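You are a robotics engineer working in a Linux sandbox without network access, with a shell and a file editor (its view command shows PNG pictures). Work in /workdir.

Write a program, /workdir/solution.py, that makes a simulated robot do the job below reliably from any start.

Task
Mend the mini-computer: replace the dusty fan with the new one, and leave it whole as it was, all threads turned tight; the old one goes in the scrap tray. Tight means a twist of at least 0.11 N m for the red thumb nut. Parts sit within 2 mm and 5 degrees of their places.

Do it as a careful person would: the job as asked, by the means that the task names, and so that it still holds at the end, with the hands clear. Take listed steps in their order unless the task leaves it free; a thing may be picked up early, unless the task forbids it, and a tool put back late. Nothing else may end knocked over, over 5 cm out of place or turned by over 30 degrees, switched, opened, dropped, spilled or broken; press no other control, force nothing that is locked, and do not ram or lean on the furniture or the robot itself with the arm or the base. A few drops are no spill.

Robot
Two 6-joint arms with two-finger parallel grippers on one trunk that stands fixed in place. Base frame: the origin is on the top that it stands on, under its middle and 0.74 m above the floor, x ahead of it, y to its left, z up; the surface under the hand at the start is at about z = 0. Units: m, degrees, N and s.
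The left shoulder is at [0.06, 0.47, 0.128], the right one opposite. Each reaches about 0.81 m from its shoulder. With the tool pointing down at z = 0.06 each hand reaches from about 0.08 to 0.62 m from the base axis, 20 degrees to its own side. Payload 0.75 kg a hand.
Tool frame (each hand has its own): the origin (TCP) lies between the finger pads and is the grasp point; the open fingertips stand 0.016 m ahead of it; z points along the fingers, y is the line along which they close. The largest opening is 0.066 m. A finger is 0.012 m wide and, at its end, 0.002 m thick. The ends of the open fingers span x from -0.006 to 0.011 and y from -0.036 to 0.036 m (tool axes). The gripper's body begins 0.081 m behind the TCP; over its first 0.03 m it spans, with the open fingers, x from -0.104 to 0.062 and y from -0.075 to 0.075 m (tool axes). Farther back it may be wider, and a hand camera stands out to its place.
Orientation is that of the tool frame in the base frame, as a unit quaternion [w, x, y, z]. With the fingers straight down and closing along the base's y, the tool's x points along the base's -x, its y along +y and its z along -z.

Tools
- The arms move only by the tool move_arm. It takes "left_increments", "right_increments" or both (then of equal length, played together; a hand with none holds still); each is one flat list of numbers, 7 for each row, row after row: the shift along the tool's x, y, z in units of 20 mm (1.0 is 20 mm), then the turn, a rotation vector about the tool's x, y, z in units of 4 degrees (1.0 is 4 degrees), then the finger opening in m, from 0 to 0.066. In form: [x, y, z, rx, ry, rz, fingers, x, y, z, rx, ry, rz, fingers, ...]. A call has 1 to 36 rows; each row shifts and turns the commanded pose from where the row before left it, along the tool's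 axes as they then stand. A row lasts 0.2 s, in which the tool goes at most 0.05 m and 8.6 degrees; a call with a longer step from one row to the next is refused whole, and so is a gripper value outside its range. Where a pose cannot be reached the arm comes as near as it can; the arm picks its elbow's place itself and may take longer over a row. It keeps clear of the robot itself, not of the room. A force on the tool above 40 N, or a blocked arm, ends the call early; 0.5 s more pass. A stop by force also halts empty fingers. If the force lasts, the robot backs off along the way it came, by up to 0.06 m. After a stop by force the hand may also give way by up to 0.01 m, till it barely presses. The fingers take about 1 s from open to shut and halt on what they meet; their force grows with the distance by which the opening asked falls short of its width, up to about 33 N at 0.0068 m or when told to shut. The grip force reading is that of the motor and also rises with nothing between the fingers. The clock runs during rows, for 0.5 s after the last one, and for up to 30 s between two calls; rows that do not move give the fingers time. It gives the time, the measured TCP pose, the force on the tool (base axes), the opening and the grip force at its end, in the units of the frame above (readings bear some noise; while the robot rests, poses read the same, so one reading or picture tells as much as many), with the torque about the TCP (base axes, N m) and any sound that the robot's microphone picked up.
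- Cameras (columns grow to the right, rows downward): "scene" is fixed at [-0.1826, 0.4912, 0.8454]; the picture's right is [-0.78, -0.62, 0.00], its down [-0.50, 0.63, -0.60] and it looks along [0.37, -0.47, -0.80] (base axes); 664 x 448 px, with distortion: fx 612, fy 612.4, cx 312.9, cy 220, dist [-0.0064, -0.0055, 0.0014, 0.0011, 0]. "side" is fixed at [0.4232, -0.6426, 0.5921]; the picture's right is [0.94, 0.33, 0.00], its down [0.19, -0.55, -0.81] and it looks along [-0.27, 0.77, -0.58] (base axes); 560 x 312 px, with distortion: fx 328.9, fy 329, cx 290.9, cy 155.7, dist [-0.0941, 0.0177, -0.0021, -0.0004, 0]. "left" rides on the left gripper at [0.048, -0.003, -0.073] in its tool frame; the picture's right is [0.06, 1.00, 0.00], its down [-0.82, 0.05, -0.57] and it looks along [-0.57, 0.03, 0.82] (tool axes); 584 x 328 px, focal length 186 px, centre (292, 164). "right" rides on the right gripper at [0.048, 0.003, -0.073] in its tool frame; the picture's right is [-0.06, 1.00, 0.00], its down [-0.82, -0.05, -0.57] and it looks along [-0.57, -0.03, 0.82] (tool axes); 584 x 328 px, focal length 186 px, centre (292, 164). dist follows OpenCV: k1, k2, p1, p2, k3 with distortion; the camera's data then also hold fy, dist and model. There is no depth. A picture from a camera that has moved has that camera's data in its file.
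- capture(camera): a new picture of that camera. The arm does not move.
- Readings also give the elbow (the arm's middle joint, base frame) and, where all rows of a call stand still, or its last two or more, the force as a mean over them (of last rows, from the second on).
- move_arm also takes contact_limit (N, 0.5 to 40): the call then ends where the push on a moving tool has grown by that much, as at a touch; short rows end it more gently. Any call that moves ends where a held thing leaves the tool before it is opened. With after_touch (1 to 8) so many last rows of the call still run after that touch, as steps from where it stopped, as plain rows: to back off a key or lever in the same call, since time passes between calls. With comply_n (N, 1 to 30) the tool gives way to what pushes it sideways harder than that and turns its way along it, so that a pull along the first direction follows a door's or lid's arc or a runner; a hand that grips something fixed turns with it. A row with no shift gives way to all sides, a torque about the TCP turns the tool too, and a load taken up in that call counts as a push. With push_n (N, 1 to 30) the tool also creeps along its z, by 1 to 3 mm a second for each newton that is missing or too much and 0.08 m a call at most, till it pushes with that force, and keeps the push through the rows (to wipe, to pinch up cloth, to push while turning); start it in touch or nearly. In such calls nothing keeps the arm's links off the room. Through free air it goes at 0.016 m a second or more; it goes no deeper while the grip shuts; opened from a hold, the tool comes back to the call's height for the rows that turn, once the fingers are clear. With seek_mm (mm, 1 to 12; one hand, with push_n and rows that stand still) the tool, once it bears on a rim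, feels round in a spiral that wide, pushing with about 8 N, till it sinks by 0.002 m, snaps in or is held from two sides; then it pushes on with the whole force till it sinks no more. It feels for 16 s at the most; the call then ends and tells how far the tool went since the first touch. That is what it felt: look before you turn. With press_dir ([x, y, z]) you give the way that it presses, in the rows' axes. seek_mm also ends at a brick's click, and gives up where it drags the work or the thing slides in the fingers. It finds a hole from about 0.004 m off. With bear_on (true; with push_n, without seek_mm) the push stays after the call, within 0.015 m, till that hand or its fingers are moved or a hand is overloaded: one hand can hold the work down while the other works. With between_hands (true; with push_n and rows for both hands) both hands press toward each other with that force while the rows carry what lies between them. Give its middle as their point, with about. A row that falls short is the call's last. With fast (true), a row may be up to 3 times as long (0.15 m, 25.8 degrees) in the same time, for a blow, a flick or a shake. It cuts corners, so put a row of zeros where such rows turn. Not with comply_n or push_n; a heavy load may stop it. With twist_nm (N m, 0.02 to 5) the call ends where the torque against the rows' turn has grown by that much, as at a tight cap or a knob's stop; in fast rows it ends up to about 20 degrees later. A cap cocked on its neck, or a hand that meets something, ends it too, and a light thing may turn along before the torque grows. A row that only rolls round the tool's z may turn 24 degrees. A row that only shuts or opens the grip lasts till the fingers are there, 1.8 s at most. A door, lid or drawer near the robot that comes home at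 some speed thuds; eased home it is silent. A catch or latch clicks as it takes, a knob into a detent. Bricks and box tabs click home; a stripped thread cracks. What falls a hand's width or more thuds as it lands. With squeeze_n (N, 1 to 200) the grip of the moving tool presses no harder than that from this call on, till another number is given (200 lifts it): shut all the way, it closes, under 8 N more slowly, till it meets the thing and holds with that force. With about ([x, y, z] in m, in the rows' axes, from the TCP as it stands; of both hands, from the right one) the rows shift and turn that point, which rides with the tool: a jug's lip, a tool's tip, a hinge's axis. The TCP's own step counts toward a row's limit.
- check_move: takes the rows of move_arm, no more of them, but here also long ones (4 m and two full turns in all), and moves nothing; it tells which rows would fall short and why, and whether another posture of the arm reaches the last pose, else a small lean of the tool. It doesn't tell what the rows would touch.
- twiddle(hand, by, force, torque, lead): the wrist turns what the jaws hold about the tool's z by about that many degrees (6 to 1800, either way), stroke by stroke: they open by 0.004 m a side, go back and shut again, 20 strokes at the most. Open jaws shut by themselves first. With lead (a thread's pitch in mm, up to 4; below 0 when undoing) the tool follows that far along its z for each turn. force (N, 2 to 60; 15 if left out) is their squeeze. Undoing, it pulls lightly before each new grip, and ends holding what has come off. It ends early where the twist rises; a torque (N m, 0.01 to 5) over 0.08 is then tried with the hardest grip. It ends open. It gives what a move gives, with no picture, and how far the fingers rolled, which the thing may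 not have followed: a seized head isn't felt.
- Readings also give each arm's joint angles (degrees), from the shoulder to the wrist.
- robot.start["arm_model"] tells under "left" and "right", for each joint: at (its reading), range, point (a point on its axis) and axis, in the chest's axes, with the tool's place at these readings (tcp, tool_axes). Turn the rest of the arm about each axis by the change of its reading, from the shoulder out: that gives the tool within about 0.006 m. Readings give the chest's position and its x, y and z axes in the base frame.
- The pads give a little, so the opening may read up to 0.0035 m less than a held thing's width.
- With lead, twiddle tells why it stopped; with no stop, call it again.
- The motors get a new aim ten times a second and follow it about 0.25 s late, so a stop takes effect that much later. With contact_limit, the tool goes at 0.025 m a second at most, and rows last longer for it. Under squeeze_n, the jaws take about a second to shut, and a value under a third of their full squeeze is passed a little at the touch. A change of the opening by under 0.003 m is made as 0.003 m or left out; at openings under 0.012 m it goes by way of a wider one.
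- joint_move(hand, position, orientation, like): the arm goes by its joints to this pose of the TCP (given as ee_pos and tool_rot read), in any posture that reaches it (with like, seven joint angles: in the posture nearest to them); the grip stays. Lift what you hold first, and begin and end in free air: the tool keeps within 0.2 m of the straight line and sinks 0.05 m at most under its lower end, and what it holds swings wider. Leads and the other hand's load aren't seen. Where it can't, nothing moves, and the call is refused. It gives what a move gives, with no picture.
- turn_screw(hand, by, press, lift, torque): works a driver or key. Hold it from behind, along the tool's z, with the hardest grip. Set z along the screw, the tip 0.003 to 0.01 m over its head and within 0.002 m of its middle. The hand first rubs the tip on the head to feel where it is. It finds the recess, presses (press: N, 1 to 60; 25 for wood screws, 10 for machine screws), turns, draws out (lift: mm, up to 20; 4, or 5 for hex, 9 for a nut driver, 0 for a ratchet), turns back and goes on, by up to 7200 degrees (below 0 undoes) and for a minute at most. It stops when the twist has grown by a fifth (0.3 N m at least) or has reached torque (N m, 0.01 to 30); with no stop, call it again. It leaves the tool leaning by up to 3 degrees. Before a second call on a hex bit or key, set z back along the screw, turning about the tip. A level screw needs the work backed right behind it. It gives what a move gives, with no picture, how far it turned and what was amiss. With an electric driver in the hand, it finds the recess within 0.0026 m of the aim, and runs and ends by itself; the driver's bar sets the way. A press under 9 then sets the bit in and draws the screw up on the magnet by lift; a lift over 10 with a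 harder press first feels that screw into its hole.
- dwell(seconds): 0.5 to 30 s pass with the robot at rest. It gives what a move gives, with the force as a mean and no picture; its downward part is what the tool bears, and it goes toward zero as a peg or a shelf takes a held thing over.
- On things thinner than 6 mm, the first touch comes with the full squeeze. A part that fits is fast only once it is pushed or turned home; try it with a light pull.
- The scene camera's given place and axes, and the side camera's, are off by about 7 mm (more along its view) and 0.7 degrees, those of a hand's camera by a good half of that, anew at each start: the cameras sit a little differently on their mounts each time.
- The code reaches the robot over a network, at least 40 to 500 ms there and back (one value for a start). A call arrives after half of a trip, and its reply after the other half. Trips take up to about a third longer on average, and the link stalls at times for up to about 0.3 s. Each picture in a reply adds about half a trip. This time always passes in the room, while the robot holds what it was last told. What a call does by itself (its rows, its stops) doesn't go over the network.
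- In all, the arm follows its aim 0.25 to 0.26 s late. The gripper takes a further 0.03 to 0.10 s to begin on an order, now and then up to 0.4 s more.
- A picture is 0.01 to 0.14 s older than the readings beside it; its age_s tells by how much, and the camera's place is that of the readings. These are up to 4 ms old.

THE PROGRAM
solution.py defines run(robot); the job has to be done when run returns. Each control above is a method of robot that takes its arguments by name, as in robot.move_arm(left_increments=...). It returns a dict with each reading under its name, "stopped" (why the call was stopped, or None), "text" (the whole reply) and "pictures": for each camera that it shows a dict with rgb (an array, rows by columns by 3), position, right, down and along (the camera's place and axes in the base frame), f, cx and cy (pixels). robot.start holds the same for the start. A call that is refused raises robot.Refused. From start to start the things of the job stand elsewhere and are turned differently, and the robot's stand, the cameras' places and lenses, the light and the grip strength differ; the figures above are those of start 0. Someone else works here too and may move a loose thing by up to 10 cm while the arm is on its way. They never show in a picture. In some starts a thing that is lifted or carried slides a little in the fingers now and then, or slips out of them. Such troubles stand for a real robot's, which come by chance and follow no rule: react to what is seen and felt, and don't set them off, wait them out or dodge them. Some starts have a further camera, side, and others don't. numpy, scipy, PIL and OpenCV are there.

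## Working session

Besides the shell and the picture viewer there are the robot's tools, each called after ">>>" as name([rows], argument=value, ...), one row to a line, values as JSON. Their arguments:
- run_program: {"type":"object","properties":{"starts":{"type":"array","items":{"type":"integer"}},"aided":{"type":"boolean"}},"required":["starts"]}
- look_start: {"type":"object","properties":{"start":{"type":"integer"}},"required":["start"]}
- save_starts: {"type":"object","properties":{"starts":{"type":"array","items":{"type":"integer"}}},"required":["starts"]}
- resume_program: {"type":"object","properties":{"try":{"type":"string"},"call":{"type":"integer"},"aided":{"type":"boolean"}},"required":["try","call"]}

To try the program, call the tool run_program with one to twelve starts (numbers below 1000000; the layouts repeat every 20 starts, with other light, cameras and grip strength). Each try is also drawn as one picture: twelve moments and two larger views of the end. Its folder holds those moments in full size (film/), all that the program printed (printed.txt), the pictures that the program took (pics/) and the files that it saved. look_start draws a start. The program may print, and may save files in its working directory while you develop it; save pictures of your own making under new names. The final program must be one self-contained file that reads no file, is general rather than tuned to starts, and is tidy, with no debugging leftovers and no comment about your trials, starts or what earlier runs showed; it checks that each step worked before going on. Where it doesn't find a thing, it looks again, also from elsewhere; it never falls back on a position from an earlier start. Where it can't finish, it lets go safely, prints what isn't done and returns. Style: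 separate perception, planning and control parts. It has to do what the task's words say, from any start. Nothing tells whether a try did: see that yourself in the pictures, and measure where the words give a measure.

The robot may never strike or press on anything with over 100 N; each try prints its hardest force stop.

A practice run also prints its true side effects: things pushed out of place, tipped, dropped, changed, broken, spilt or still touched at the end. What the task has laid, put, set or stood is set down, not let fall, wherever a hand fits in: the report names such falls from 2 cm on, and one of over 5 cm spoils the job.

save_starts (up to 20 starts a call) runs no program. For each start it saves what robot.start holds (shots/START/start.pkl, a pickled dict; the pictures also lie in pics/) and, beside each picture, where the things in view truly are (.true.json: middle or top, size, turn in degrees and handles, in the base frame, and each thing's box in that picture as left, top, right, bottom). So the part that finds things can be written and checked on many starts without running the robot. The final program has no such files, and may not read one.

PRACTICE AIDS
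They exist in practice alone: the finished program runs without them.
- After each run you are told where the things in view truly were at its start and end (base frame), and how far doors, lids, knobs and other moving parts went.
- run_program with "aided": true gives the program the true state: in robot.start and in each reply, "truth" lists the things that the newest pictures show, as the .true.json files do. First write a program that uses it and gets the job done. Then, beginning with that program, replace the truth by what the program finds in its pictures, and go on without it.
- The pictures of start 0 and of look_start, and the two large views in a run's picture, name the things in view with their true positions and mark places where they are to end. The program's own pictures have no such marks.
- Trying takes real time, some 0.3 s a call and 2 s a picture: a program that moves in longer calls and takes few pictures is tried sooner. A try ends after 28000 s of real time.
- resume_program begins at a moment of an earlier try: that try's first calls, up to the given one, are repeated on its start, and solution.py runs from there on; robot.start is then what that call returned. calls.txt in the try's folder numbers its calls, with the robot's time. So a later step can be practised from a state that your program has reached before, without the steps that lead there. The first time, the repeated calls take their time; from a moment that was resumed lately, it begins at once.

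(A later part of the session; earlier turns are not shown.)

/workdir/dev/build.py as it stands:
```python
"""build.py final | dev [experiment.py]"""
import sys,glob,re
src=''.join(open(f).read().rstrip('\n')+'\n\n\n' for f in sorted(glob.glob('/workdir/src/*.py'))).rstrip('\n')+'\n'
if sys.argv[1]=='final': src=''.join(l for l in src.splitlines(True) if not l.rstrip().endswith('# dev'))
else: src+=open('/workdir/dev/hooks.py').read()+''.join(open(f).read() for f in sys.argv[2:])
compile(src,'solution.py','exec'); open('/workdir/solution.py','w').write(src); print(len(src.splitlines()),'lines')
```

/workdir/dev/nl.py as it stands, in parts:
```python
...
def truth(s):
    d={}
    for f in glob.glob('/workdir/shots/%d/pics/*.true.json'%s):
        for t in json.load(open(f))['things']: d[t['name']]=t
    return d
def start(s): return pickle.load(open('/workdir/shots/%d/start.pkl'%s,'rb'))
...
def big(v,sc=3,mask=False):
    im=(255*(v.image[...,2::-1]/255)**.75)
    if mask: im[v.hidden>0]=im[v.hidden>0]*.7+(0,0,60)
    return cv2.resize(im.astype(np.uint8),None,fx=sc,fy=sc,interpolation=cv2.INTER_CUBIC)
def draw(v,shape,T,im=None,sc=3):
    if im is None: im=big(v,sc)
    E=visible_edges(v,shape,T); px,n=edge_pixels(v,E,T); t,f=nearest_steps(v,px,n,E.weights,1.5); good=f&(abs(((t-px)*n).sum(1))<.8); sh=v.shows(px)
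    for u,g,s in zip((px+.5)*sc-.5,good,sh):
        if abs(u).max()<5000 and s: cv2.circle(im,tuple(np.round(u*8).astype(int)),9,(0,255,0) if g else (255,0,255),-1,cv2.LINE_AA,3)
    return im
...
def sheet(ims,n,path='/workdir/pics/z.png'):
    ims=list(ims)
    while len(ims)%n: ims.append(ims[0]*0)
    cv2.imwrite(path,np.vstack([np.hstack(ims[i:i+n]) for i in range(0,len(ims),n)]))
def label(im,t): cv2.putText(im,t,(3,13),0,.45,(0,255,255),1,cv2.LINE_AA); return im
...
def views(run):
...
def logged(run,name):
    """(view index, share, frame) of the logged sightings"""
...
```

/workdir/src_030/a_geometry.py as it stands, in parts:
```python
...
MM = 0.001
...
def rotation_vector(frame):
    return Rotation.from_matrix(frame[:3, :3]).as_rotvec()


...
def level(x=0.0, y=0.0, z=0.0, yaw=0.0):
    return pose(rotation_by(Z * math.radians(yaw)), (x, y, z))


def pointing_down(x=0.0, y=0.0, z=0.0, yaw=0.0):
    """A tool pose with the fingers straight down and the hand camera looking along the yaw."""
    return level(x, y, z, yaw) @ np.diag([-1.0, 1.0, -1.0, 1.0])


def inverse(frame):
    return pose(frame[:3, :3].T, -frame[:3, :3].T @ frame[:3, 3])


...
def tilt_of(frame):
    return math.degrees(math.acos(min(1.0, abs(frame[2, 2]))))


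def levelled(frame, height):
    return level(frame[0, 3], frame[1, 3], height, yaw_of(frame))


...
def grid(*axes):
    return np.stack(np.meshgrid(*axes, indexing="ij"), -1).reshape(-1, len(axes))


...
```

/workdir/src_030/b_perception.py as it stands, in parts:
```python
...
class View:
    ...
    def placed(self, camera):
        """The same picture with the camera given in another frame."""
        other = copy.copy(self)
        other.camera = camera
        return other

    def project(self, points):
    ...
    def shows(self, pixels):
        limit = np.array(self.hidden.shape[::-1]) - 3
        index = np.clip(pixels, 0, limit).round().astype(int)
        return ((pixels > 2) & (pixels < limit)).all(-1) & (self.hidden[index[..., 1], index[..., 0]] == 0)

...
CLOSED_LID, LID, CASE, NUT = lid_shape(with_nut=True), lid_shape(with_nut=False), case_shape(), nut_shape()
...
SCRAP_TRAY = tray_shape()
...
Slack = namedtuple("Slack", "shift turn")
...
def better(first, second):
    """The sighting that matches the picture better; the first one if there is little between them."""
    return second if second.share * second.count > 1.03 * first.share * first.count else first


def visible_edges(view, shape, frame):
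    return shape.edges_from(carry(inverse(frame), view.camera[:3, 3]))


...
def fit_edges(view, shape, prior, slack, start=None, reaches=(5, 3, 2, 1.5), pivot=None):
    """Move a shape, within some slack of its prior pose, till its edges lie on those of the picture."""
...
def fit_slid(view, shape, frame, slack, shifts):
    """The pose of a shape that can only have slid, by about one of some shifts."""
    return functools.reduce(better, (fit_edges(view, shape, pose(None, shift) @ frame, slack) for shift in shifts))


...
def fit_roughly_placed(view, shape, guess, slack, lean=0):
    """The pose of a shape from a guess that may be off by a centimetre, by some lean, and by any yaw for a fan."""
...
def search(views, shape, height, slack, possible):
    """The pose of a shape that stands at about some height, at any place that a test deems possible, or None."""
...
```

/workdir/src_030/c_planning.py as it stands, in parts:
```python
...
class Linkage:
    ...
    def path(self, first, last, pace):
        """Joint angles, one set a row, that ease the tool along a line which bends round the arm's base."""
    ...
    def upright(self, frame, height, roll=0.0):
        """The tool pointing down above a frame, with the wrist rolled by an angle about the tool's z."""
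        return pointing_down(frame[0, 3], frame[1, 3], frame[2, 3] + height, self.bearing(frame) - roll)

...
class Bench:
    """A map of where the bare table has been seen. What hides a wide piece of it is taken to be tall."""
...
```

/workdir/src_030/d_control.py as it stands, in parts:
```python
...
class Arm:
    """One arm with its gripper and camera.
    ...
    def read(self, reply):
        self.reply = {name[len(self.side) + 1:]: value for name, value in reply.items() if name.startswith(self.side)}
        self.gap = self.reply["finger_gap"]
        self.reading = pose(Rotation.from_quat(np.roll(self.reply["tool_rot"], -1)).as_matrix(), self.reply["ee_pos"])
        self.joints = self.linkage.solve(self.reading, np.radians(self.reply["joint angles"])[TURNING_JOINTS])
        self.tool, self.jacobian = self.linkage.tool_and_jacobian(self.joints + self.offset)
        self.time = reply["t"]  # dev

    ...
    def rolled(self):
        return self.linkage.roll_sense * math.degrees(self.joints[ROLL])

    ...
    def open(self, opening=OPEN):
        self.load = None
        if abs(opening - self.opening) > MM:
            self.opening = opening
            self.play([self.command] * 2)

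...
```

View /workdir/runs/030_start64/film.png

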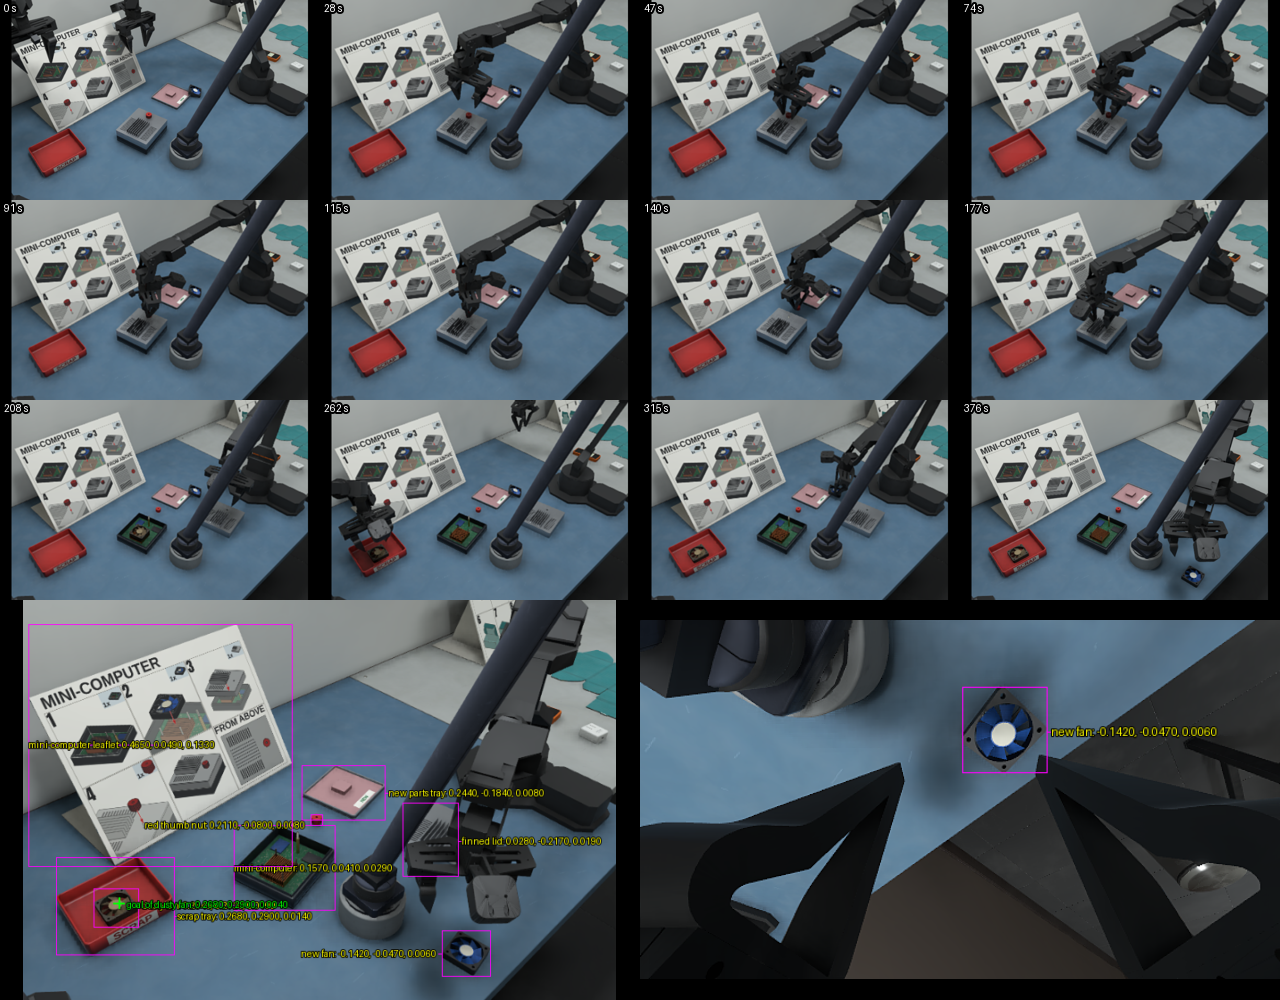

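```bash
cd /workdir && python3 dev/build.py dev
```

```text
1670 lines
```

>>> run_program(starts=[64,62,67,70,71], aided=true)

```text
start 64: the program ran to its end; ended at 669 s after 437 calls; force stops 0; side effects: none; picture: runs/031_start64/film.png
truly, at the start (base frame, m): mini-computer middle [0.157, 0.041, 0.029], turned -74.0 degrees; new fan middle [0.195, -0.263, 0.014], turned 38.0 degrees; finned lid middle [0.157, 0.041, 0.046], turned -74.0 degrees; red thumb nut middle [0.168, 0.003, 0.058], turned -74.0 degrees; scrap top [0.268, 0.29, 0.004], turned -92.0 degrees; mini-computer leaflet middle [0.465, 0.049, 0.133], turned -86.0 degrees; new parts tray middle [0.244, -0.184, 0.008], turned -77.0 degrees; scrap tray middle [0.268, 0.29, 0.014], turned -92.0 degrees
truly, at the end (base frame, m): mini-computer middle [0.157, 0.042, 0.029], turned -74.0 degrees; new fan middle [0.152, 0.057, 0.029], turned 106.0 degrees; finned lid middle [0.157, 0.042, 0.046], turned -74.0 degrees; red thumb nut middle [0.168, 0.004, 0.058], turned 60.0 degrees; dusty fan middle [0.266, 0.292, 0.01], turned 178.0 degrees; scrap top [0.268, 0.29, 0.004], turned -92.0 degrees; scrap tray middle [0.268, 0.29, 0.014], turned -92.0 degrees; new parts tray middle [0.244, -0.184, 0.008], turned -77.0 degrees; mended phone middle [0.168, -0.75, 0.008], turned -84.0 degrees; mini-computer leaflet middle [0.465, 0.049, 0.133], turned -86.0 degrees
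Done: the new fan is in, the lid is on, the thumb nut is tight and the dusty fan is in the scrap tray.

start 62: the program ran to its end; ended at 841 s after 443 calls; force stops 0; side effects: none; picture: runs/031_start62/film.png
truly, at the start (base frame, m): mini-computer middle [0.171, 0.123, 0.029], turned -15.0 degrees; new fan middle [0.285, -0.268, 0.013], turned -44.0 degrees; finned lid middle [0.171, 0.123, 0.046], turned -15.0 degrees; red thumb nut middle [0.21, 0.113, 0.058], turned -15.0 degrees; scrap top [0.251, 0.344, 0.004], turned -116.0 degrees; mini-computer leaflet middle [0.514, 0.124, 0.133], turned -93.0 degrees; scrap tray middle [0.251, 0.344, 0.014], turned -116.0 degrees; new parts tray middle [0.36, -0.211, 0.008], turned -97.0 degrees
truly, at the end (base frame, m): mini-computer middle [0.168, 0.128, 0.029], turned -14.0 degrees; new fan middle [0.152, 0.132, 0.029], turned 76.0 degrees; finned lid middle [0.167, 0.128, 0.046], turned -14.0 degrees; red thumb nut middle [0.207, 0.119, 0.058], turned -156.0 degrees; dusty fan middle [0.245, 0.347, 0.01], turned -27.0 degrees; scrap top [0.251, 0.344, 0.004], turned -116.0 degrees; scrap tray middle [0.251, 0.344, 0.014], turned -116.0 degrees; new parts tray middle [0.36, -0.211, 0.008], turned -97.0 degrees; mini-computer leaflet middle [0.514, 0.124, 0.133], turned -93.0 degrees; mended phone middle [0.218, -0.75, 0.008], turned -84.0 degrees
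Done: the new fan is in, the lid is on, the thumb nut is tight and the dusty fan is in the scrap tray.

start 67: the program ran to its end; ended at 707 s after 448 calls; force stops 0; side effects: none; picture: runs/031_start67/film.png
truly, at the start (base frame, m): mini-computer middle [0.203, 0.014, 0.029], turned 61.0 degrees; new fan middle [0.093, 0.287, 0.013], turned 104.0 degrees; finned lid middle [0.203, 0.014, 0.046], turned 61.0 degrees; red thumb nut middle [0.223, 0.049, 0.058], turned 61.0 degrees; scrap top [0.04, -0.24, 0.004], turned 116.0 degrees; scrap tray middle [0.04, -0.24, 0.014], turned 116.0 degrees; new parts tray middle [0.017, 0.291, 0.008], turned 78.0 degrees
truly, at the end (base frame, m): mini-computer middle [0.204, 0.016, 0.029], turned 62.0 degrees; new fan middle [0.197, 0.002, 0.029], turned -27.0 degrees; finned lid middle [0.204, 0.016, 0.046], turned 62.0 degrees; red thumb nut middle [0.222, 0.052, 0.058], turned -155.0 degrees; dusty fan middle [0.035, -0.248, 0.01], turned 27.0 degrees; scrap top [0.039, -0.24, 0.004], turned 116.0 degrees; scrap tray middle [0.039, -0.24, 0.014], turned 116.0 degrees; new parts tray middle [0.017, 0.291, 0.008], turned 78.0 degrees; travel adaptor middle [0.282, 0.8, 0.011], turned 82.0 degrees
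scrap_old_fan: the scrap tray is not where it was
Done: the new fan is in, the lid is on, the thumb nut is tight and the dusty fan is in the scrap tray.

start 70: the program ran to its end; ended at 814 s after 487 calls; force stops 0; side effects: none; picture: runs/031_start70/film.png
truly, at the start (base frame, m): mini-computer middle [0.197, 0.087, 0.029], turned -89.0 degrees; new fan middle [0.252, -0.2, 0.012], turned 79.0 degrees; finned lid middle [0.197, 0.087, 0.046], turned -89.0 degrees; red thumb nut middle [0.197, 0.047, 0.058], turned -89.0 degrees; scrap top [0.236, 0.279, 0.004], turned -67.0 degrees; mini-computer leaflet middle [0.472, -0.025, 0.133], turned -93.0 degrees; scrap tray middle [0.236, 0.279, 0.014], turned -67.0 degrees; new parts tray middle [0.266, -0.283, 0.008], turned -101.0 degrees
truly, at the end (base frame, m): mini-computer middle [0.194, 0.086, 0.029], turned -91.0 degrees; new fan middle [0.194, 0.102, 0.029], turned -1.0 degrees; finned lid middle [0.195, 0.086, 0.046], turned -91.0 degrees; red thumb nut middle [0.193, 0.046, 0.058], turned 141.0 degrees; dusty fan middle [0.232, 0.283, 0.01], turned 23.0 degrees; scrap top [0.236, 0.279, 0.004], turned -67.0 degrees; new parts tray middle [0.266, -0.283, 0.008], turned -101.0 degrees; scrap tray middle [0.236, 0.279, 0.014], turned -67.0 degrees; mini-computer leaflet middle [0.472, -0.025, 0.133], turned -93.0 degrees
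lay_new_fan_ready: the new fan has moved
take_nut_off: the thumb nut is still on its thread
Done: the new fan is in, the lid is on, the thumb nut is tight and the dusty fan is in the scrap tray.

start 71: the program ran to its end; ended at 853 s after 471 calls; force stops 0; side effects: none; picture: runs/031_start71/film.png
truly, at the start (base frame, m): mini-computer middle [0.341, 0.072, 0.029], turned -78.0 degrees; new fan middle [0.357, -0.305, 0.019], turned 80.0 degrees; finned lid middle [0.341, 0.072, 0.046], turned -78.0 degrees; red thumb nut middle [0.349, 0.033, 0.058], turned -78.0 degrees; scrap top [0.34, 0.277, 0.004], turned -85.0 degrees; mini-computer leaflet middle [0.569, -0.016, 0.133], turned -93.0 degrees; scrap tray middle [0.34, 0.277, 0.014], turned -85.0 degrees; new parts tray middle [0.373, -0.275, 0.008], turned -88.0 degrees
truly, at the end (base frame, m): mini-computer middle [0.336, 0.074, 0.029], turned -81.0 degrees; new fan middle [0.333, 0.091, 0.029], turned 98.0 degrees; finned lid middle [0.335, 0.074, 0.046], turned -81.0 degrees; red thumb nut middle [0.342, 0.035, 0.058], turned 32.0 degrees; dusty fan middle [0.336, 0.279, 0.01], turned 6.0 degrees; scrap top [0.34, 0.276, 0.004], turned -85.0 degrees; scrap tray middle [0.34, 0.276, 0.014], turned -85.0 degrees; new parts tray middle [0.373, -0.275, 0.008], turned -88.0 degrees; mended phone middle [0.268, -0.8, 0.008], turned -84.0 degrees
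Done: the new fan is in, the lid is on, the thumb nut is tight and the dusty fan is in the scrap tray.
```

```bash
cd /workdir && grep -n "hand for new" runs/031_start64/out.txt; grep -A30 "=== fit_new_fan" runs/031_start64/out.txt | grep "see new\|shut" | cut -c1-200; echo; grep -B12 -A12 SETBACK runs/031_start67/out.txt | grep -v " go " | cut -c1-170; echo; grep -B34 "still on its" runs/031_start70/out.txt | grep " nut \|roll\|lifted\|shut" | cut -c1-130; grep -A50 "still on its" runs/031_start70/out.txt | grep " nut \|roll\|lifted\|shut" | cut -c1-130
```

```text
9:6 8 hand for new fan [-90.     5.98] [34.87 28.49]
153:161 270 hand for new fan [-90.     5.98] [34.87 34.24]
175 298 see new fan 0.86 128 <193.9 -259.2 9.6 y125.3 t11.4,-15.2> v33
178 302 see new fan 0.85 126 <195.4 -259.6 9.0 y125.0 t10.7,-15.9> v34
180 305 see new fan 0.95 132 <195.5 -259.9 9.3 y125.0 t10.7,-14.6> v35
189 319 shut 49.00 16.40 [ 188.3  -262.35   28.18]

126 224 see computer 0.90 199 <196.4 15.8 -0.6 y59.8 t0.1,0.2> v22
128 226 see computer 0.85 170 <196.9 15.8 -0.2 y59.8 t0.0,0.0> v23
131 232 shut 49.20 15.90 [188.71   2.47  42.68]
135 239 held dusty fan 0.65 75 <0.5 0.0 19.7 y0.0 t-0.2,-0.3>
137 243 held dusty fan 0.84 97 <0.6 -0.0 19.6 y0.1 t-0.1,0.1>
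137 243 see scrap tray 0.37 11 <58.7 -251.0 -13.9 y24.5 t-0.0,0.0> v25
137 243 SETBACK the scrap tray is not where it was
137 243 === setback137
137 243 spot for dusty fan <115.0 -190.0 0.0 y0.0 t0.0,0.0>
140 249 held dusty fan 0.80 92 <0.7 -0.0 19.5 y0.2 t0.2,0.2>
142 253 sink [ 115.05 -189.8    25.41] to 7.48 lean 0.00 [0.2, 1.3, 4.9]
143 254 sink [ 114.48 -191.62   21.52] to 7.48 lean 0.00 [0.2, 2.8, 5.6]
144 255 sink [ 114.17 -191.99   19.75] to 7.48 lean 0.46 [-0.8, -2.8, 11.7]
145 256 sink [ 114.26 -191.98   19.26] to 7.48 lean 1.05 [-0.5, -6.9, 13.5]
150 263 see dusty fan 0.84 116 <113.8 -192.4 0.4 y38.9 t0.0,-0.0> v27

52 100 roll 159.75 0.04 -0.30 66.00
60 109 roll 0.20 -0.01 0.14 36.00
61 109 nut 0.96 <39.9 0.1 49.6 y-0.0 t0.0,0.1>
65 114 shut 18.80 32.30 [199.52  51.02  70.21]
66 118 roll -320 -0.07 1.04 18.80
68 123 roll 319.82 0.01 -0.21 35.80
69 123 nut 0.84 <40.1 -0.4 53.1 y0.0 t0.1,0.0>
75 132 shut 18.40 31.70 [203.24  49.87  75.09]
76 135 roll -320 0.00 0.77 18.40
78 140 roll 320.04 0.00 -0.51 36.40
79 140 nut 0.85 <40.0 -0.3 53.6 y0.0 t0.1,0.1>
81 144 shut 19.20 15.60 [204.58  50.37  75.31]
82 148 roll -320 -0.03 0.86 19.20
84 153 roll 319.79 0.04 -0.49 36.20
85 153 nut 0.72 <40.1 -0.4 55.5 y0.0 t0.0,0.1>
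88 158 shut 18.60 32.20 [206.9   50.58  76.36]
89 161 roll -320 -0.03 0.91 18.40
94 169 held thumb nut 0.95 59 <-0.2 -0.0 22.9 y175.2 t0.3,0.8>
94 169 lifted <39.5 -0.2 53.2 y-1.3 t-2.0,6.1>
100 180 SETBACK the thumb nut is still on its thread
100 180 SETBACK the thumb nut is still on its thread
106 195 roll 159.96 0.00 -0.41 65.60
112 201 roll 1.15 -0.03 0.22 35.60
113 201 nut 0.96 <39.7 0.3 52.0 y0.0 t-0.1,-0.1>
119 209 shut 18.80 31.80 [198.58  49.38  74.54]
120 213 roll -320 -0.03 1.28 18.80
122 218 roll 320.52 -0.02 -0.68 35.80
123 218 nut 0.93 <39.7 0.3 53.0 y-0.0 t-0.1,0.1>
125 221 shut 18.80 15.40 [198.45  48.91  75.26]
126 225 roll -320 0.02 1.27 18.60
128 230 roll 321.19 0.04 -0.21 35.60
129 230 nut 0.91 <39.7 0.3 53.7 y-0.0 t-0.1,0.1>
133 236 shut 19.20 15.30 [197.72  49.25  74.84]
134 239 roll -320 -0.01 1.29 19.00
136 244 roll 320.61 0.03 -0.22 36.00
137 244 nut 0.94 <39.7 0.3 54.6 y-0.0 t-0.1,0.0>
139 247 shut 18.80 31.70 [197.12  49.05  75.74]
140 251 roll -320 0.03 1.09 18.80
142 253 held thumb nut 0.98 60 <-0.9 0.1 21.5 y175.2 t-0.4,-0.4>
142 253 lifted <38.3 -0.2 64.3 y-0.3 t0.0,1.1>
144 256 held thumb nut 1.00 59 <-0.8 0.1 21.4 y175.2 t-0.4,-0.5>
144 256 spot for thumb nut <-75.0 210.0 0.0 y0.0 t0.0,0.0>
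146 262 roll 278.84 0.01 -0.40 18.80
149 268 held thumb nut 1.00 60 <-0.8 0.0 21.4 y175.2 t-0.4,-0.6>
```

```bash
cd /workdir && cat > solution.py <<'E'
def run(robot):
    print(robot.start['text'][:1500])
    for rows in ([0,0,-.5,0,0,0,.066], [0,0,-.5,0,0,0,.066], [0,0,0,0,0,2,.066]):
        r = robot.move_arm(right_increments=rows)
        print(r['stopped'], [l for l in r['text'].split('\n') if not l.startswith(('left', 'chest'))])
E
```

```text
(no output)
```

>>> resume_program(try="030_start64", call=207)

```text
start 64: the program ran to its end; ended at 355 s after 3 calls; force stops 0; side effects: none; picture: runs/032_start64/film.png
truly, at the start (base frame, m): mini-computer middle [0.157, 0.041, 0.029], turned -74.0 degrees; new fan middle [0.195, -0.263, 0.014], turned 38.0 degrees; finned lid middle [0.157, 0.041, 0.046], turned -74.0 degrees; red thumb nut middle [0.168, 0.003, 0.058], turned -74.0 degrees; scrap top [0.268, 0.29, 0.004], turned -92.0 degrees; mini-computer leaflet middle [0.465, 0.049, 0.133], turned -86.0 degrees; new parts tray middle [0.244, -0.184, 0.008], turned -77.0 degrees; scrap tray middle [0.268, 0.29, 0.014], turned -92.0 degrees
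truly, at the end (base frame, m): mini-computer middle [0.157, 0.041, 0.029], turned -74.0 degrees; new fan middle [-0.142, -0.047, 0.006], turned 99.0 degrees; finned lid middle [0.028, -0.217, 0.019], turned -78.0 degrees; red thumb nut middle [0.211, -0.08, 0.008], turned -97.0 degrees; dusty fan middle [0.264, 0.292, 0.01], turned 178.0 degrees; scrap top [0.268, 0.29, 0.004], turned -92.0 degrees; scrap tray middle [0.268, 0.29, 0.014], turned -92.0 degrees; new parts tray middle [0.244, -0.184, 0.008], turned -77.0 degrees; mini-computer leaflet middle [0.465, 0.049, 0.133], turned -86.0 degrees
nt: [-0.03, 0.03, 0.01]
left_finger_gap: 0.0642
left_finger_force: 0.0
left_joint angles: [11.1, -17.5, 0.0, 112.8, -3.5, 84.3, -0.1]
left_elbow: [0.027, 0.4759, 0.432]
right_ee_pos: [-0.1239, -0.0271, 0.1021]
right_tool_rot: [-0.005, 0.929, -0.37, 0.005]
right_contact_force: [-7.2, 16.6, 0.9]
right_moment: [-0.26, -0.19, -0.04]
right_finger_gap: 0.0642
right_finger_force: 0.1
right_joint angles: [112.9, 26.5, 0.0, 76.7, -0.9, 76.8, -23.4]
right_elbow: [-0.0131, -0.2981, 0.3701]
right hand out of reach, approached as far as the arm can: row 4 (row 4: the arm would meet the robot's body; short by 0.029 m and 3.0 degrees)
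right joints allow a turn about the tool's z of: [0.0, -120.0]
chest position: [0.0001, -0.0, 0.1281]
chest axes: [[1.0, 0.0, 0.0], [0.0, 1.0, 0.0], [0.0, 0.0, 1.0]]
None ['t: 353.4', 'right_ee_pos: [-0.1238, -0.0272, 0.1021]', 'right_tool_rot: [-0.005, 0.929, -0.37, 0.005]', 'right_contact_force: [-6.8, 15.0, 0.3]', 'right_moment: [-0.23, -0.15, -0.02]', 'right_finger_gap: 0.0642', 'right_finger_force: 0.0', 'right_joint angles: [112.9, 26.5, 0.0, 76.7, -0.9, 76.8, -23.4]', 'right_elbow: [-0.0131, -0.2981, 0.3701]', "right hand out of reach, approached as far as the arm can: row 1 (row 1: the arm would meet the robot's body; short by 0.01 m and 0.0 degrees)", "right joints allow a turn about the tool's z of: [0.0, -120.0]"]
None ['t: 354.2', 'right_ee_pos: [-0.1238, -0.0273, 0.1022]', 'right_tool_rot: [-0.005, 0.929, -0.37, 0.005]', 'right_contact_force: [-7.0, 14.5, 0.0]', 'right_moment: [-0.17, -0.15, -0.05]', 'right_finger_gap: 0.0642', 'right_finger_force: 0.0', 'right_joint angles: [112.9, 26.4, 0.0, 76.7, -0.9, 76.8, -23.4]', 'right_elbow: [-0.0131, -0.2981, 0.3701]', "right hand out of reach, approached as far as the arm can: row 1 (row 1: the arm would meet the robot's body; short by 0.01 m and 0.0 degrees)", "right joints allow a turn about the tool's z of: [0.0, -120.0]"]
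None ['t: 355.0', 'right_ee_pos: [-0.1237, -0.0273, 0.1023]', 'right_tool_rot: [-0.006, 0.929, -0.37, 0.004]', 'right_contact_force: [-6.6, 12.8, 0.4]', 'right_moment: [-0.23, -0.16, -0.02]', 'right_finger_gap: 0.0642', 'right_finger_force: 0.0', 'right_joint angles: [112.9, 26.4, 0.0, 76.8, -0.9, 76.8, -23.4]', 'right_elbow: [-0.0131, -0.2981, 0.3701]', "right hand out of reach, approached as far as the arm can: row 1 (row 1: the arm would meet the robot's body; short by 0.0 m and 8.0 degrees)", "right joints allow a turn about the tool's z of: [0.0, -120.0]"]
```

```bash
cd /workdir && cat dev/nl.py; cat dev/t46.py | head -30; sed -n '/=== take_nut_off/,/SETBACK/p' runs/031_start70/out.txt | grep "see \|nut " | cut -c1-150
```

```text
import pickle,json,glob,sys,time
exec(open('/workdir/src/a_geometry.py').read()+open('/workdir/src/b_perception.py').read()+open('/workdir/src/c_planning.py').read())
np.set_printoptions(precision=2, suppress=True, linewidth=200)
def truth(s):
    d={}
    for f in glob.glob('/workdir/shots/%d/pics/*.true.json'%s):
        for t in json.load(open(f))['things']: d[t['name']]=t
    return d
def start(s): return pickle.load(open('/workdir/shots/%d/start.pkl'%s,'rb'))
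def q2R(q): return Rotation.from_quat([q[1], q[2], q[3], q[0]]).as_matrix()
def oldviews(run):
    out=[]
    for l in pickle.load(open('/workdir/runs/%s/log.pkl'%run,'rb')):
        if l[0]=='capture' and 'view' in l[3]:
            v=View(l[3]['pictures'][l[1]]); d=l[3]['view']; v.camera=d['T']; v.tool=d['tool']; v.gap=d['gap']; v.mount=d['mount']; hide_fingers(v,v.tool,v.gap); v.truth={t['name']:t for t in l[3].get('truth',[])}; out.append(v)
    return out
def big(v,sc=3,mask=False):
    im=(255*(v.image[...,2::-1]/255)**.75)
    if mask: im[v.hidden>0]=im[v.hidden>0]*.7+(0,0,60)
    return cv2.resize(im.astype(np.uint8),None,fx=sc,fy=sc,interpolation=cv2.INTER_CUBIC)
def draw(v,shape,T,im=None,sc=3):
    if im is None: im=big(v,sc)
    E=visible_edges(v,shape,T); px,n=edge_pixels(v,E,T); t,f=nearest_steps(v,px,n,E.weights,1.5); good=f&(abs(((t-px)*n).sum(1))<.8); sh=v.shows(px)
    for u,g,s in zip((px+.5)*sc-.5,good,sh):
        if abs(u).max()<5000 and s: cv2.circle(im,tuple(np.round(u*8).astype(int)),9,(0,255,0) if g else (255,0,255),-1,cv2.LINE_AA,3)
    return im
def crop(im,v,P,r,size,sc=3):
    c=np.round(v.project(np.array(P,float))*sc).astype(int).clip(0,np.array(im.shape[1::-1])); r=int(r*sc)
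    return cv2.resize(cv2.copyMakeBorder(im,r,r,r,r,0)[c[1]:c[1]+2*r,c[0]:c[0]+2*r],(size,size),interpolation=cv2.INTER_AREA)
def sheet(ims,n,path='/workdir/pics/z.png'):
    ims=list(ims)
    while len(ims)%n: ims.append(ims[0]*0)
    cv2.imwrite(path,np.vstack([np.hstack(ims[i:i+n]) for i in range(0,len(ims),n)]))
def label(im,t): cv2.putText(im,t,(3,13),0,.45,(0,255,255),1,cv2.LINE_AA); return im
def fmt(T): return 'none' if T is None else '%s %s'%(T[:3,3]*1000,np.degrees(rotation_vector(T)))
def views(run):
    out=[]
    for d in pickle.load(open('/workdir/runs/%s/views.pkl'%run,'rb')):
        v=View(d['picture']); v.camera=d['camera']; v.d=d; v.tool=d['tool']; v.gap=d['gap']; v.mount=d['mount']; hide_fingers(v,v.tool,v.gap)
        v.truth={t['name']:t for t in d['truth']}; v.load=d['load']
        if v.load:
            sh={s.name:s for s in (LID,NUT,NEW_FAN,OLD_FAN)}[v.load[0]]; v.hide(v.project(sh.corners(v.tool@v.load[1])))
        out.append(v)
    return out
import re
def logged(run,name):
    """(view index, share, frame) of the logged sightings"""
    out=[]
    for l in open('/workdir/runs/%s/out.txt'%run):
        m=re.search(r'see %s ([\d.]+) \d+ <(\S+) (\S+) (\S+) y(\S+) t(\S+),(\S+)> v(\d+)'%name,l)
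        if m:
            s,x,y,z,yaw,a,b,i=map(float,m.groups()); out.append((int(i),s,pose(rotation_by(np.radians([a,b,0])),np.array([x,y,z])*MM)@level(yaw=yaw)))
    return out
exec(open('/workdir/dev/nl.py').read())
exec(open('/workdir/src/d_control.py').read()+open('/workdir/src/e_job.py').read())
import io
class U(pickle.Unpickler):
    def persistent_load(s,k): return None if k=='robot' else globals()[k]
    def find_class(s,m,n): return globals()[n] if n in globals() and not m.startswith('numpy') else super().find_class(m,n)
def job_of(run,name): return U(open('/workdir/runs/%s/ck_%s.pkl'%(run,name),'rb')).load()[0]
if __name__=='__main__':
    ims=[]
    for run in ('025_start20','025_start33','025_start35','025_start28'):
        job=job_of(run,'fit_new_fan'); b=job.bench
        im=np.dstack([b.bare*120,b.bare*80,(b.from_tall<0)*200]).astype(np.uint8); im=cv2.resize(im,None,fx=3,fy=3,interpolation=0)
        px=lambda P:(np.round((np.array(P)[...,:2]-b.PLACES[0])/b.CELL*3+1).astype(np.int32))[...,::-1]
        V=views(run)
        for n,t in {**V[1].truth,**V[5].truth}.items():
            if 'centre' in t: cv2.polylines(im,[px(carry(level(*t['centre'],t['yaw']),np.array([[-1,-1,0],[-1,1,0],[1,1,0],[1,-1,0]])*t['size']/2))],True,(255,255,255),1)
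        for v in V: 
            if v.tool[2,3]<.2: cv2.polylines(im,[px(carry(v.tool,np.array([[-.104,-.06,-.09],[-.104,.06,-.09],[.062,.06,-.09],[.062,-.06,-.09]])))],True,(0,200,0),1)
        ims.append(im[::-1,::-1])
    sheet(ims,2)
50 95 see lid 0.97 273 <191.3 82.5 29.1 y-85.6 t-1.6,1.3> v9
53 100 see lid 1.00 175 <195.6 90.4 27.2 y-86.1 t-0.2,0.2> v10
57 104 see lid 1.00 174 <196.6 90.8 27.2 y-86.0 t0.1,0.1> v11
61 109 see lid 1.00 167 <196.9 90.4 26.9 y-86.1 t0.0,0.1> v12
61 109 nut 0.96 <39.9 0.1 49.6 y-0.0 t0.0,0.1>
69 123 see lid 0.95 143 <197.1 89.4 26.6 y-86.2 t-0.5,2.2> v13
69 123 nut 0.84 <40.1 -0.4 53.1 y0.0 t0.1,0.0>
79 140 see lid 0.92 141 <200.4 89.6 26.9 y-86.7 t-0.2,1.4> v14
79 140 nut 0.85 <40.0 -0.3 53.6 y0.0 t0.1,0.1>
85 153 see lid 0.92 144 <202.5 90.0 26.8 y-86.6 t-0.2,1.8> v15
85 153 nut 0.72 <40.1 -0.4 55.5 y0.0 t0.0,0.1>
94 169 held thumb nut 0.95 59 <-0.2 -0.0 22.9 y175.2 t0.3,0.8>
94 169 see lid 1.00 45 <205.4 88.5 34.2 y-86.4 t-5.3,-2.1> v16
100 180 SETBACK the thumb nut is still on its thread
```

```bash
cd /workdir && cat > dev/t51.py <<'E'
exec(open('/workdir/dev/nl.py').read())
V=views('031_start70'); L={i:f for i,s,f in logged('031_start70','lid')}
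ims=[]
for i in (12,13,14,15,16,19,20,21):
    v=V[i]; print(i,{n[:9]:(t['centre'],t['yaw'],t['tilt']) for n,t in v.truth.items() if n in('red thumb nut','finned lid')}, np.degrees(v.d['joints']),np.degrees(v.d['offset']))
    if i in (12,13,15):
        im=draw(v,CLOSED_LID,L[i],sc=2); f=fit_slid(v,NUT,L[i]@level(x=.04,z=.027),Slack((1e-4,1e-4,4e-3),.3),grid([0],[0],(-2,-4,0))*MM).frame
        ims.append(label(draw(v,NUT,f,im,sc=2)[100:600,260:900].copy(),str(i)))
v=views('031_start67')[25]; ims.append(cv2.copyMakeBorder(cv2.resize(big(v,2,True),(640,360)),0,140,0,0,0))
sheet(ims,2)
E
python3 dev/t51.py
```

```text
12 {'finned li': ([0.197, 0.087, 0.046], -89.0, 0), 'red thumb': ([0.197, 0.047, 0.058], -89.0, 0)} [  71.67   19.77   88.66    1.9    71.09 -159.79] [ 0.    0.23  0.06 -1.96  0.72  0.  ]
13 {'finned li': ([0.197, 0.087, 0.046], -90.0, 0), 'red thumb': ([0.197, 0.047, 0.059], -130.0, 0)} [  71.56   21.19   90.99    1.76   67.01 -159.2 ] [ 0.    0.23  0.05 -1.99  0.7   0.  ]
14 {'finned li': ([0.197, 0.087, 0.046], -90.0, 0), 'red thumb': ([0.197, 0.047, 0.059], -170.0, 0)} [  71.15   21.29   90.      3.15   68.06 -159.58] [ 0.    0.23 -0.03 -2.82  0.66  0.  ]
15 {'finned li': ([0.197, 0.087, 0.046], -90.0, 0), 'red thumb': ([0.197, 0.047, 0.06], 148.0, 0)} [  71.12   21.36   89.85    3.32   68.13 -159.06] [ 0.    0.24 -0.09 -3.33  0.59  0.  ]
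16 {'finned li': ([0.196, 0.086, 0.051], -89.0, 6), 'red thumb': ([0.197, 0.048, 0.07], 102.0, 6)} [ 70.69  21.33  87.77   3.94  71.9  158.35] [ 0.    0.26 -0.21 -3.96  0.49  0.  ]
19 {'finned li': ([0.194, 0.086, 0.046], -91.0, 0), 'red thumb': ([0.194, 0.046, 0.06], 100.0, 0)} [  71.24   19.68   88.72    2.84   71.03 -159.65] [ 0.    0.29 -0.   -2.74  0.61  0.  ]
20 {'finned li': ([0.194, 0.086, 0.046], -91.0, 0), 'red thumb': ([0.194, 0.046, 0.061], 58.0, 0)} [  71.93   20.85   90.65    2.35   67.43 -158.52] [ 0.    0.3   0.01 -2.48  0.64  0.  ]
21 {'finned li': ([0.194, 0.086, 0.046], -91.0, 0), 'red thumb': ([0.194, 0.046, 0.062], 11.0, 0)} [  71.96   20.75   90.8     2.44   67.14 -159.3 ] [ 0.    0.28  0.02 -2.32  0.66  0.  ]
```

View /workdir/pics/z.png

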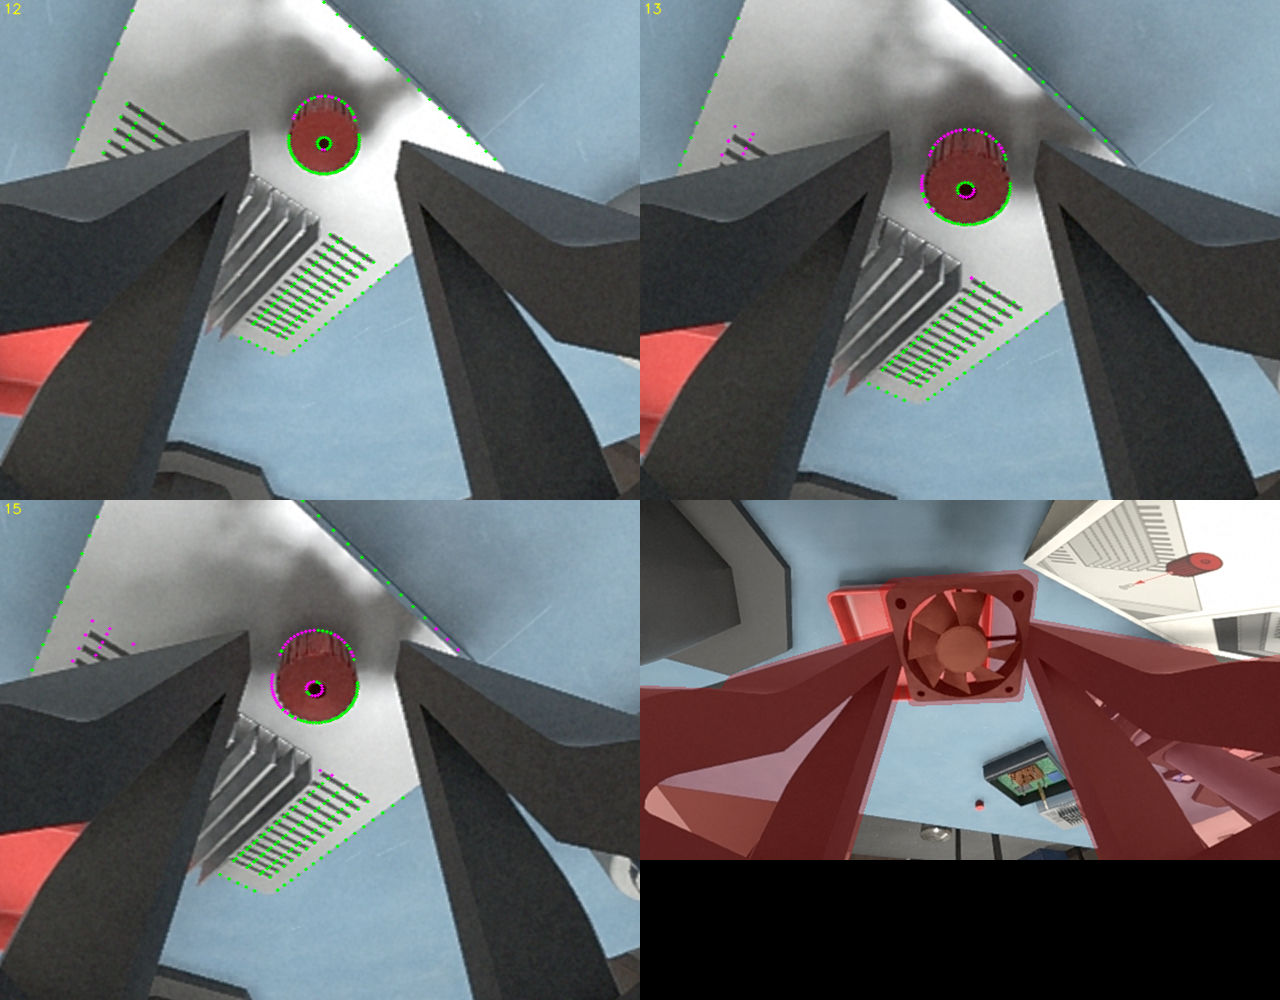

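```bash
cd /workdir && cat > dev/t52.py <<'E'
exec(open('/workdir/dev/nl.py').read())
v=views('031_start67')[25]; mount=inverse(v.tool)@v.camera
print('rows: height; cols: tool shifted back along its camera side by 0,-40,-20,20,40,60,80,100 mm; min/median visible of ~80')
for h in (0.05,0.065,0.085,0.1,0.12):
    row=[]
    for off in (0,-.04,-.02,.02,.04,.06,.08,.1):
        c=[]
        for dx,dy in grid((-.02,0,.02),(-.02,0,.02)):
            tool=level(dx,dy,h,90)@pointing_down(z=.02)@level(x=off); w=v.placed(tool@mount)
            E=visible_edges(w,SCRAP_TRAY,np.eye(4)); c.append(w.shows(w.project(E.point)).sum())
        row.append('%2d/%2d'%(min(c),np.median(c)))
    print(h,' '.join(row),len(E.point))
E
python3 dev/t52.py; grep -h "see scrap" runs/027_*/out.txt runs/031_*/out.txt | awk '{printf "%s/%s ", $6,$7}'
cat > dev/t53.py <<'E'
exec(open('/workdir/dev/nl.py').read())
import multiprocessing as mp,os
cv2.setNumThreads(1)
LOOSE=Slack(15*MM,(5,5,10))
def one(run):
    V=views(run); out=[]
    for i,s,f in logged(run,'lid'):
        if s<0.985 and s>0.7 and f[2,3]>.015:
            v=V[i]; nut=v.truth.get('red thumb nut'); sh=CLOSED_LID if nut and nut['centre'][2]>.05 and not v.load else LID
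            a=fit_edges(v,sh,f,LOOSE,reaches=(2,1.5)); g=levelled(f,.027)
            r=fit_roughly_placed(v,sh,g,Slack(15*MM,(.3,.3,10)))
            b=fit_edges(v,sh,g,LOOSE,r.frame,(3,2,1.5))
            out.append('%s v%d %.2f/%d tilt %.1f -> %.2f/%d tilt %.1f %s'%(run,i,a.share,a.count,tilt_of(a.frame),b.share,b.count,tilt_of(b.frame),'BETTER' if better(a,b) is b else 'worse' if better(b,a) is a else ''))
    return out
R=sum(mp.Pool(2).map(one,[os.path.basename(p) for p in sorted(glob.glob('/workdir/runs/027_*')+glob.glob('/workdir/runs/031_*'))]),[])
print(); print(len(R)); print('\n'.join(r for r in R if 'BETTER' in r or 'worse' in r))
E
python3 dev/t53.py
```

```text
rows: height; cols: tool shifted back along its camera side by 0,-40,-20,20,40,60,80,100 mm; min/median visible of ~80
0.05 22/37 21/23 21/23 37/44 26/44 26/34 26/34 30/38 80
0.065 24/24 21/23 23/24 24/52 24/52 24/36 24/36 30/39 80
0.085 20/28 19/22 19/26 20/40 27/40 27/31 27/31 31/35 80
0.1 22/28 19/23 22/23 22/29 26/29 26/28 26/28 27/32 80
0.12 23/31 18/24 23/25 23/31  6/29  6/23  6/23 22/33 80
0.89/48 1.00/34 1.00/34 1.00/34 1.00/36 1.00/50 1.00/50 1.00/52 1.00/58 1.00/53 1.00/48 1.00/41 1.00/36 1.00/49 1.00/54 1.00/49 1.00/57 1.00/51 1.00/39 0.88/37 1.00/55 1.00/43 1.00/32 0.94/49 1.00/34 1.00/36 1.00/53 1.00/45 0.37/11 0.90/27 0.93/28 1.00/40 0.97/29 1.00/55 1.00/52 
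133
027_start31 v18 0.88/40 tilt 0.2 -> 0.90/41 tilt 0.1 BETTER
031_start70 v13 0.95/143 tilt 2.5 -> 0.97/120 tilt 0.0 worse
031_start70 v14 0.91/116 tilt 1.6 -> 0.98/124 tilt 0.6 BETTER
031_start70 v15 0.91/143 tilt 1.8 -> 1.00/126 tilt 1.2 worse
```

```bash
cd /workdir && cat > dev/x42.py <<'E'

import re
def experiment(robot):
    arm = Arm(robot, 'right', Bench())
    def row(a, b):
        s = inverse(a) @ b; return [*s[:3, 3] / .02, *np.degrees(rotation_vector(s)) / 4, .066]
    for z in (.03, .16):
        for phi in (0, -45, -90, -120, -150):
            out = []
            for roll in (-150, -75, 0, 75, 150):
                d = np.array([math.cos(math.radians(phi)), math.sin(math.radians(phi))])
                far = arm.linkage.upright(level(*.22 * d), z, roll)
                P = [arm.reading, arm.linkage.upright(level(.25, -.22), .2, arm.rolled()), arm.linkage.upright(level(.25, -.22), .2, 0), arm.linkage.upright(level(.25, -.22), .2, roll), arm.linkage.upright(level(*.22 * d), .2, roll)]
                P += [arm.linkage.upright(level(*r * d), z, roll) for r in np.arange(.22, .04, -.01)]
                r = robot.check_move(right_increments=[float(x) for a, b in zip(P, P[1:]) for x in row(a, b)])
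                m = re.search(r"row (\d+): ([^;]*)", r['text'])
                if not out and phi == 0 and z == .03: print(r['text'][:600])
                out.append('%s %s' % (220 - 10 * (int(m.group(1)) - 5), 'body' if 'body' in m.group(2) else m.group(2)[:12]) if m else 'free')
            print(z, phi, out)
E
python3 dev/build.py dev dev/x42.py
```

```text
1689 lines
```

>>> run_program(starts=[64], aided=true)

```text
start 64: the program ran to its end; ended at 5 s after 51 calls; force stops 0; side effects: none; picture: runs/033_start64/film.png
truly, at the start (base frame, m): mini-computer middle [0.157, 0.041, 0.029], turned -74.0 degrees; new fan middle [0.195, -0.263, 0.014], turned 38.0 degrees; finned lid middle [0.157, 0.041, 0.046], turned -74.0 degrees; red thumb nut middle [0.168, 0.003, 0.058], turned -74.0 degrees; scrap top [0.268, 0.29, 0.004], turned -92.0 degrees; mini-computer leaflet middle [0.465, 0.049, 0.133], turned -86.0 degrees; new parts tray middle [0.244, -0.184, 0.008], turned -77.0 degrees; scrap tray middle [0.268, 0.29, 0.014], turned -92.0 degrees
truly, at the end (base frame, m): mini-computer middle [0.157, 0.041, 0.029], turned -74.0 degrees; new fan middle [0.195, -0.263, 0.014], turned 38.0 degrees; finned lid middle [0.157, 0.041, 0.046], turned -74.0 degrees; red thumb nut middle [0.168, 0.003, 0.058], turned -74.0 degrees; scrap top [0.268, 0.29, 0.004], turned -92.0 degrees; mini-computer leaflet middle [0.465, 0.049, 0.133], turned -86.0 degrees; new parts tray middle [0.244, -0.184, 0.008], turned -77.0 degrees; scrap tray middle [0.268, 0.29, 0.014], turned -92.0 degrees
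right hand would fall short: row 18, 19, 20, 21, 22 (row 18: the arm would meet the robot's body; short by 0.009 m and 1.0 degrees; no clear posture reaches the last pose from here)
0.03 0 ['90 body', '100 body', '100 body', '70 body', '100 body']
0.03 -45 ['100 body', '100 body', '90 body', '90 body', '70 body']
0.03 -90 ['70 body', '100 body', '130 body', '100 body', '80 body']
0.03 -120 ['80 body', '100 body', '90 body', '70 body', '100 body']
0.03 -150 ['90 body', '80 body', '100 body', '140 body', '100 body']
0.16 0 ['free', '60 body', 'free', 'free', 'free']
0.16 -45 ['50 body', '80 body', 'free', 'free', 'free']
0.16 -90 ['60 body', '60 body', '100 body', '80 body', '60 body']
0.16 -120 ['60 body', '100 body', '130 body', '90 body', '70 body']
0.16 -150 ['100 body', '100 body', '130 body', '180 body', '130 body']
```

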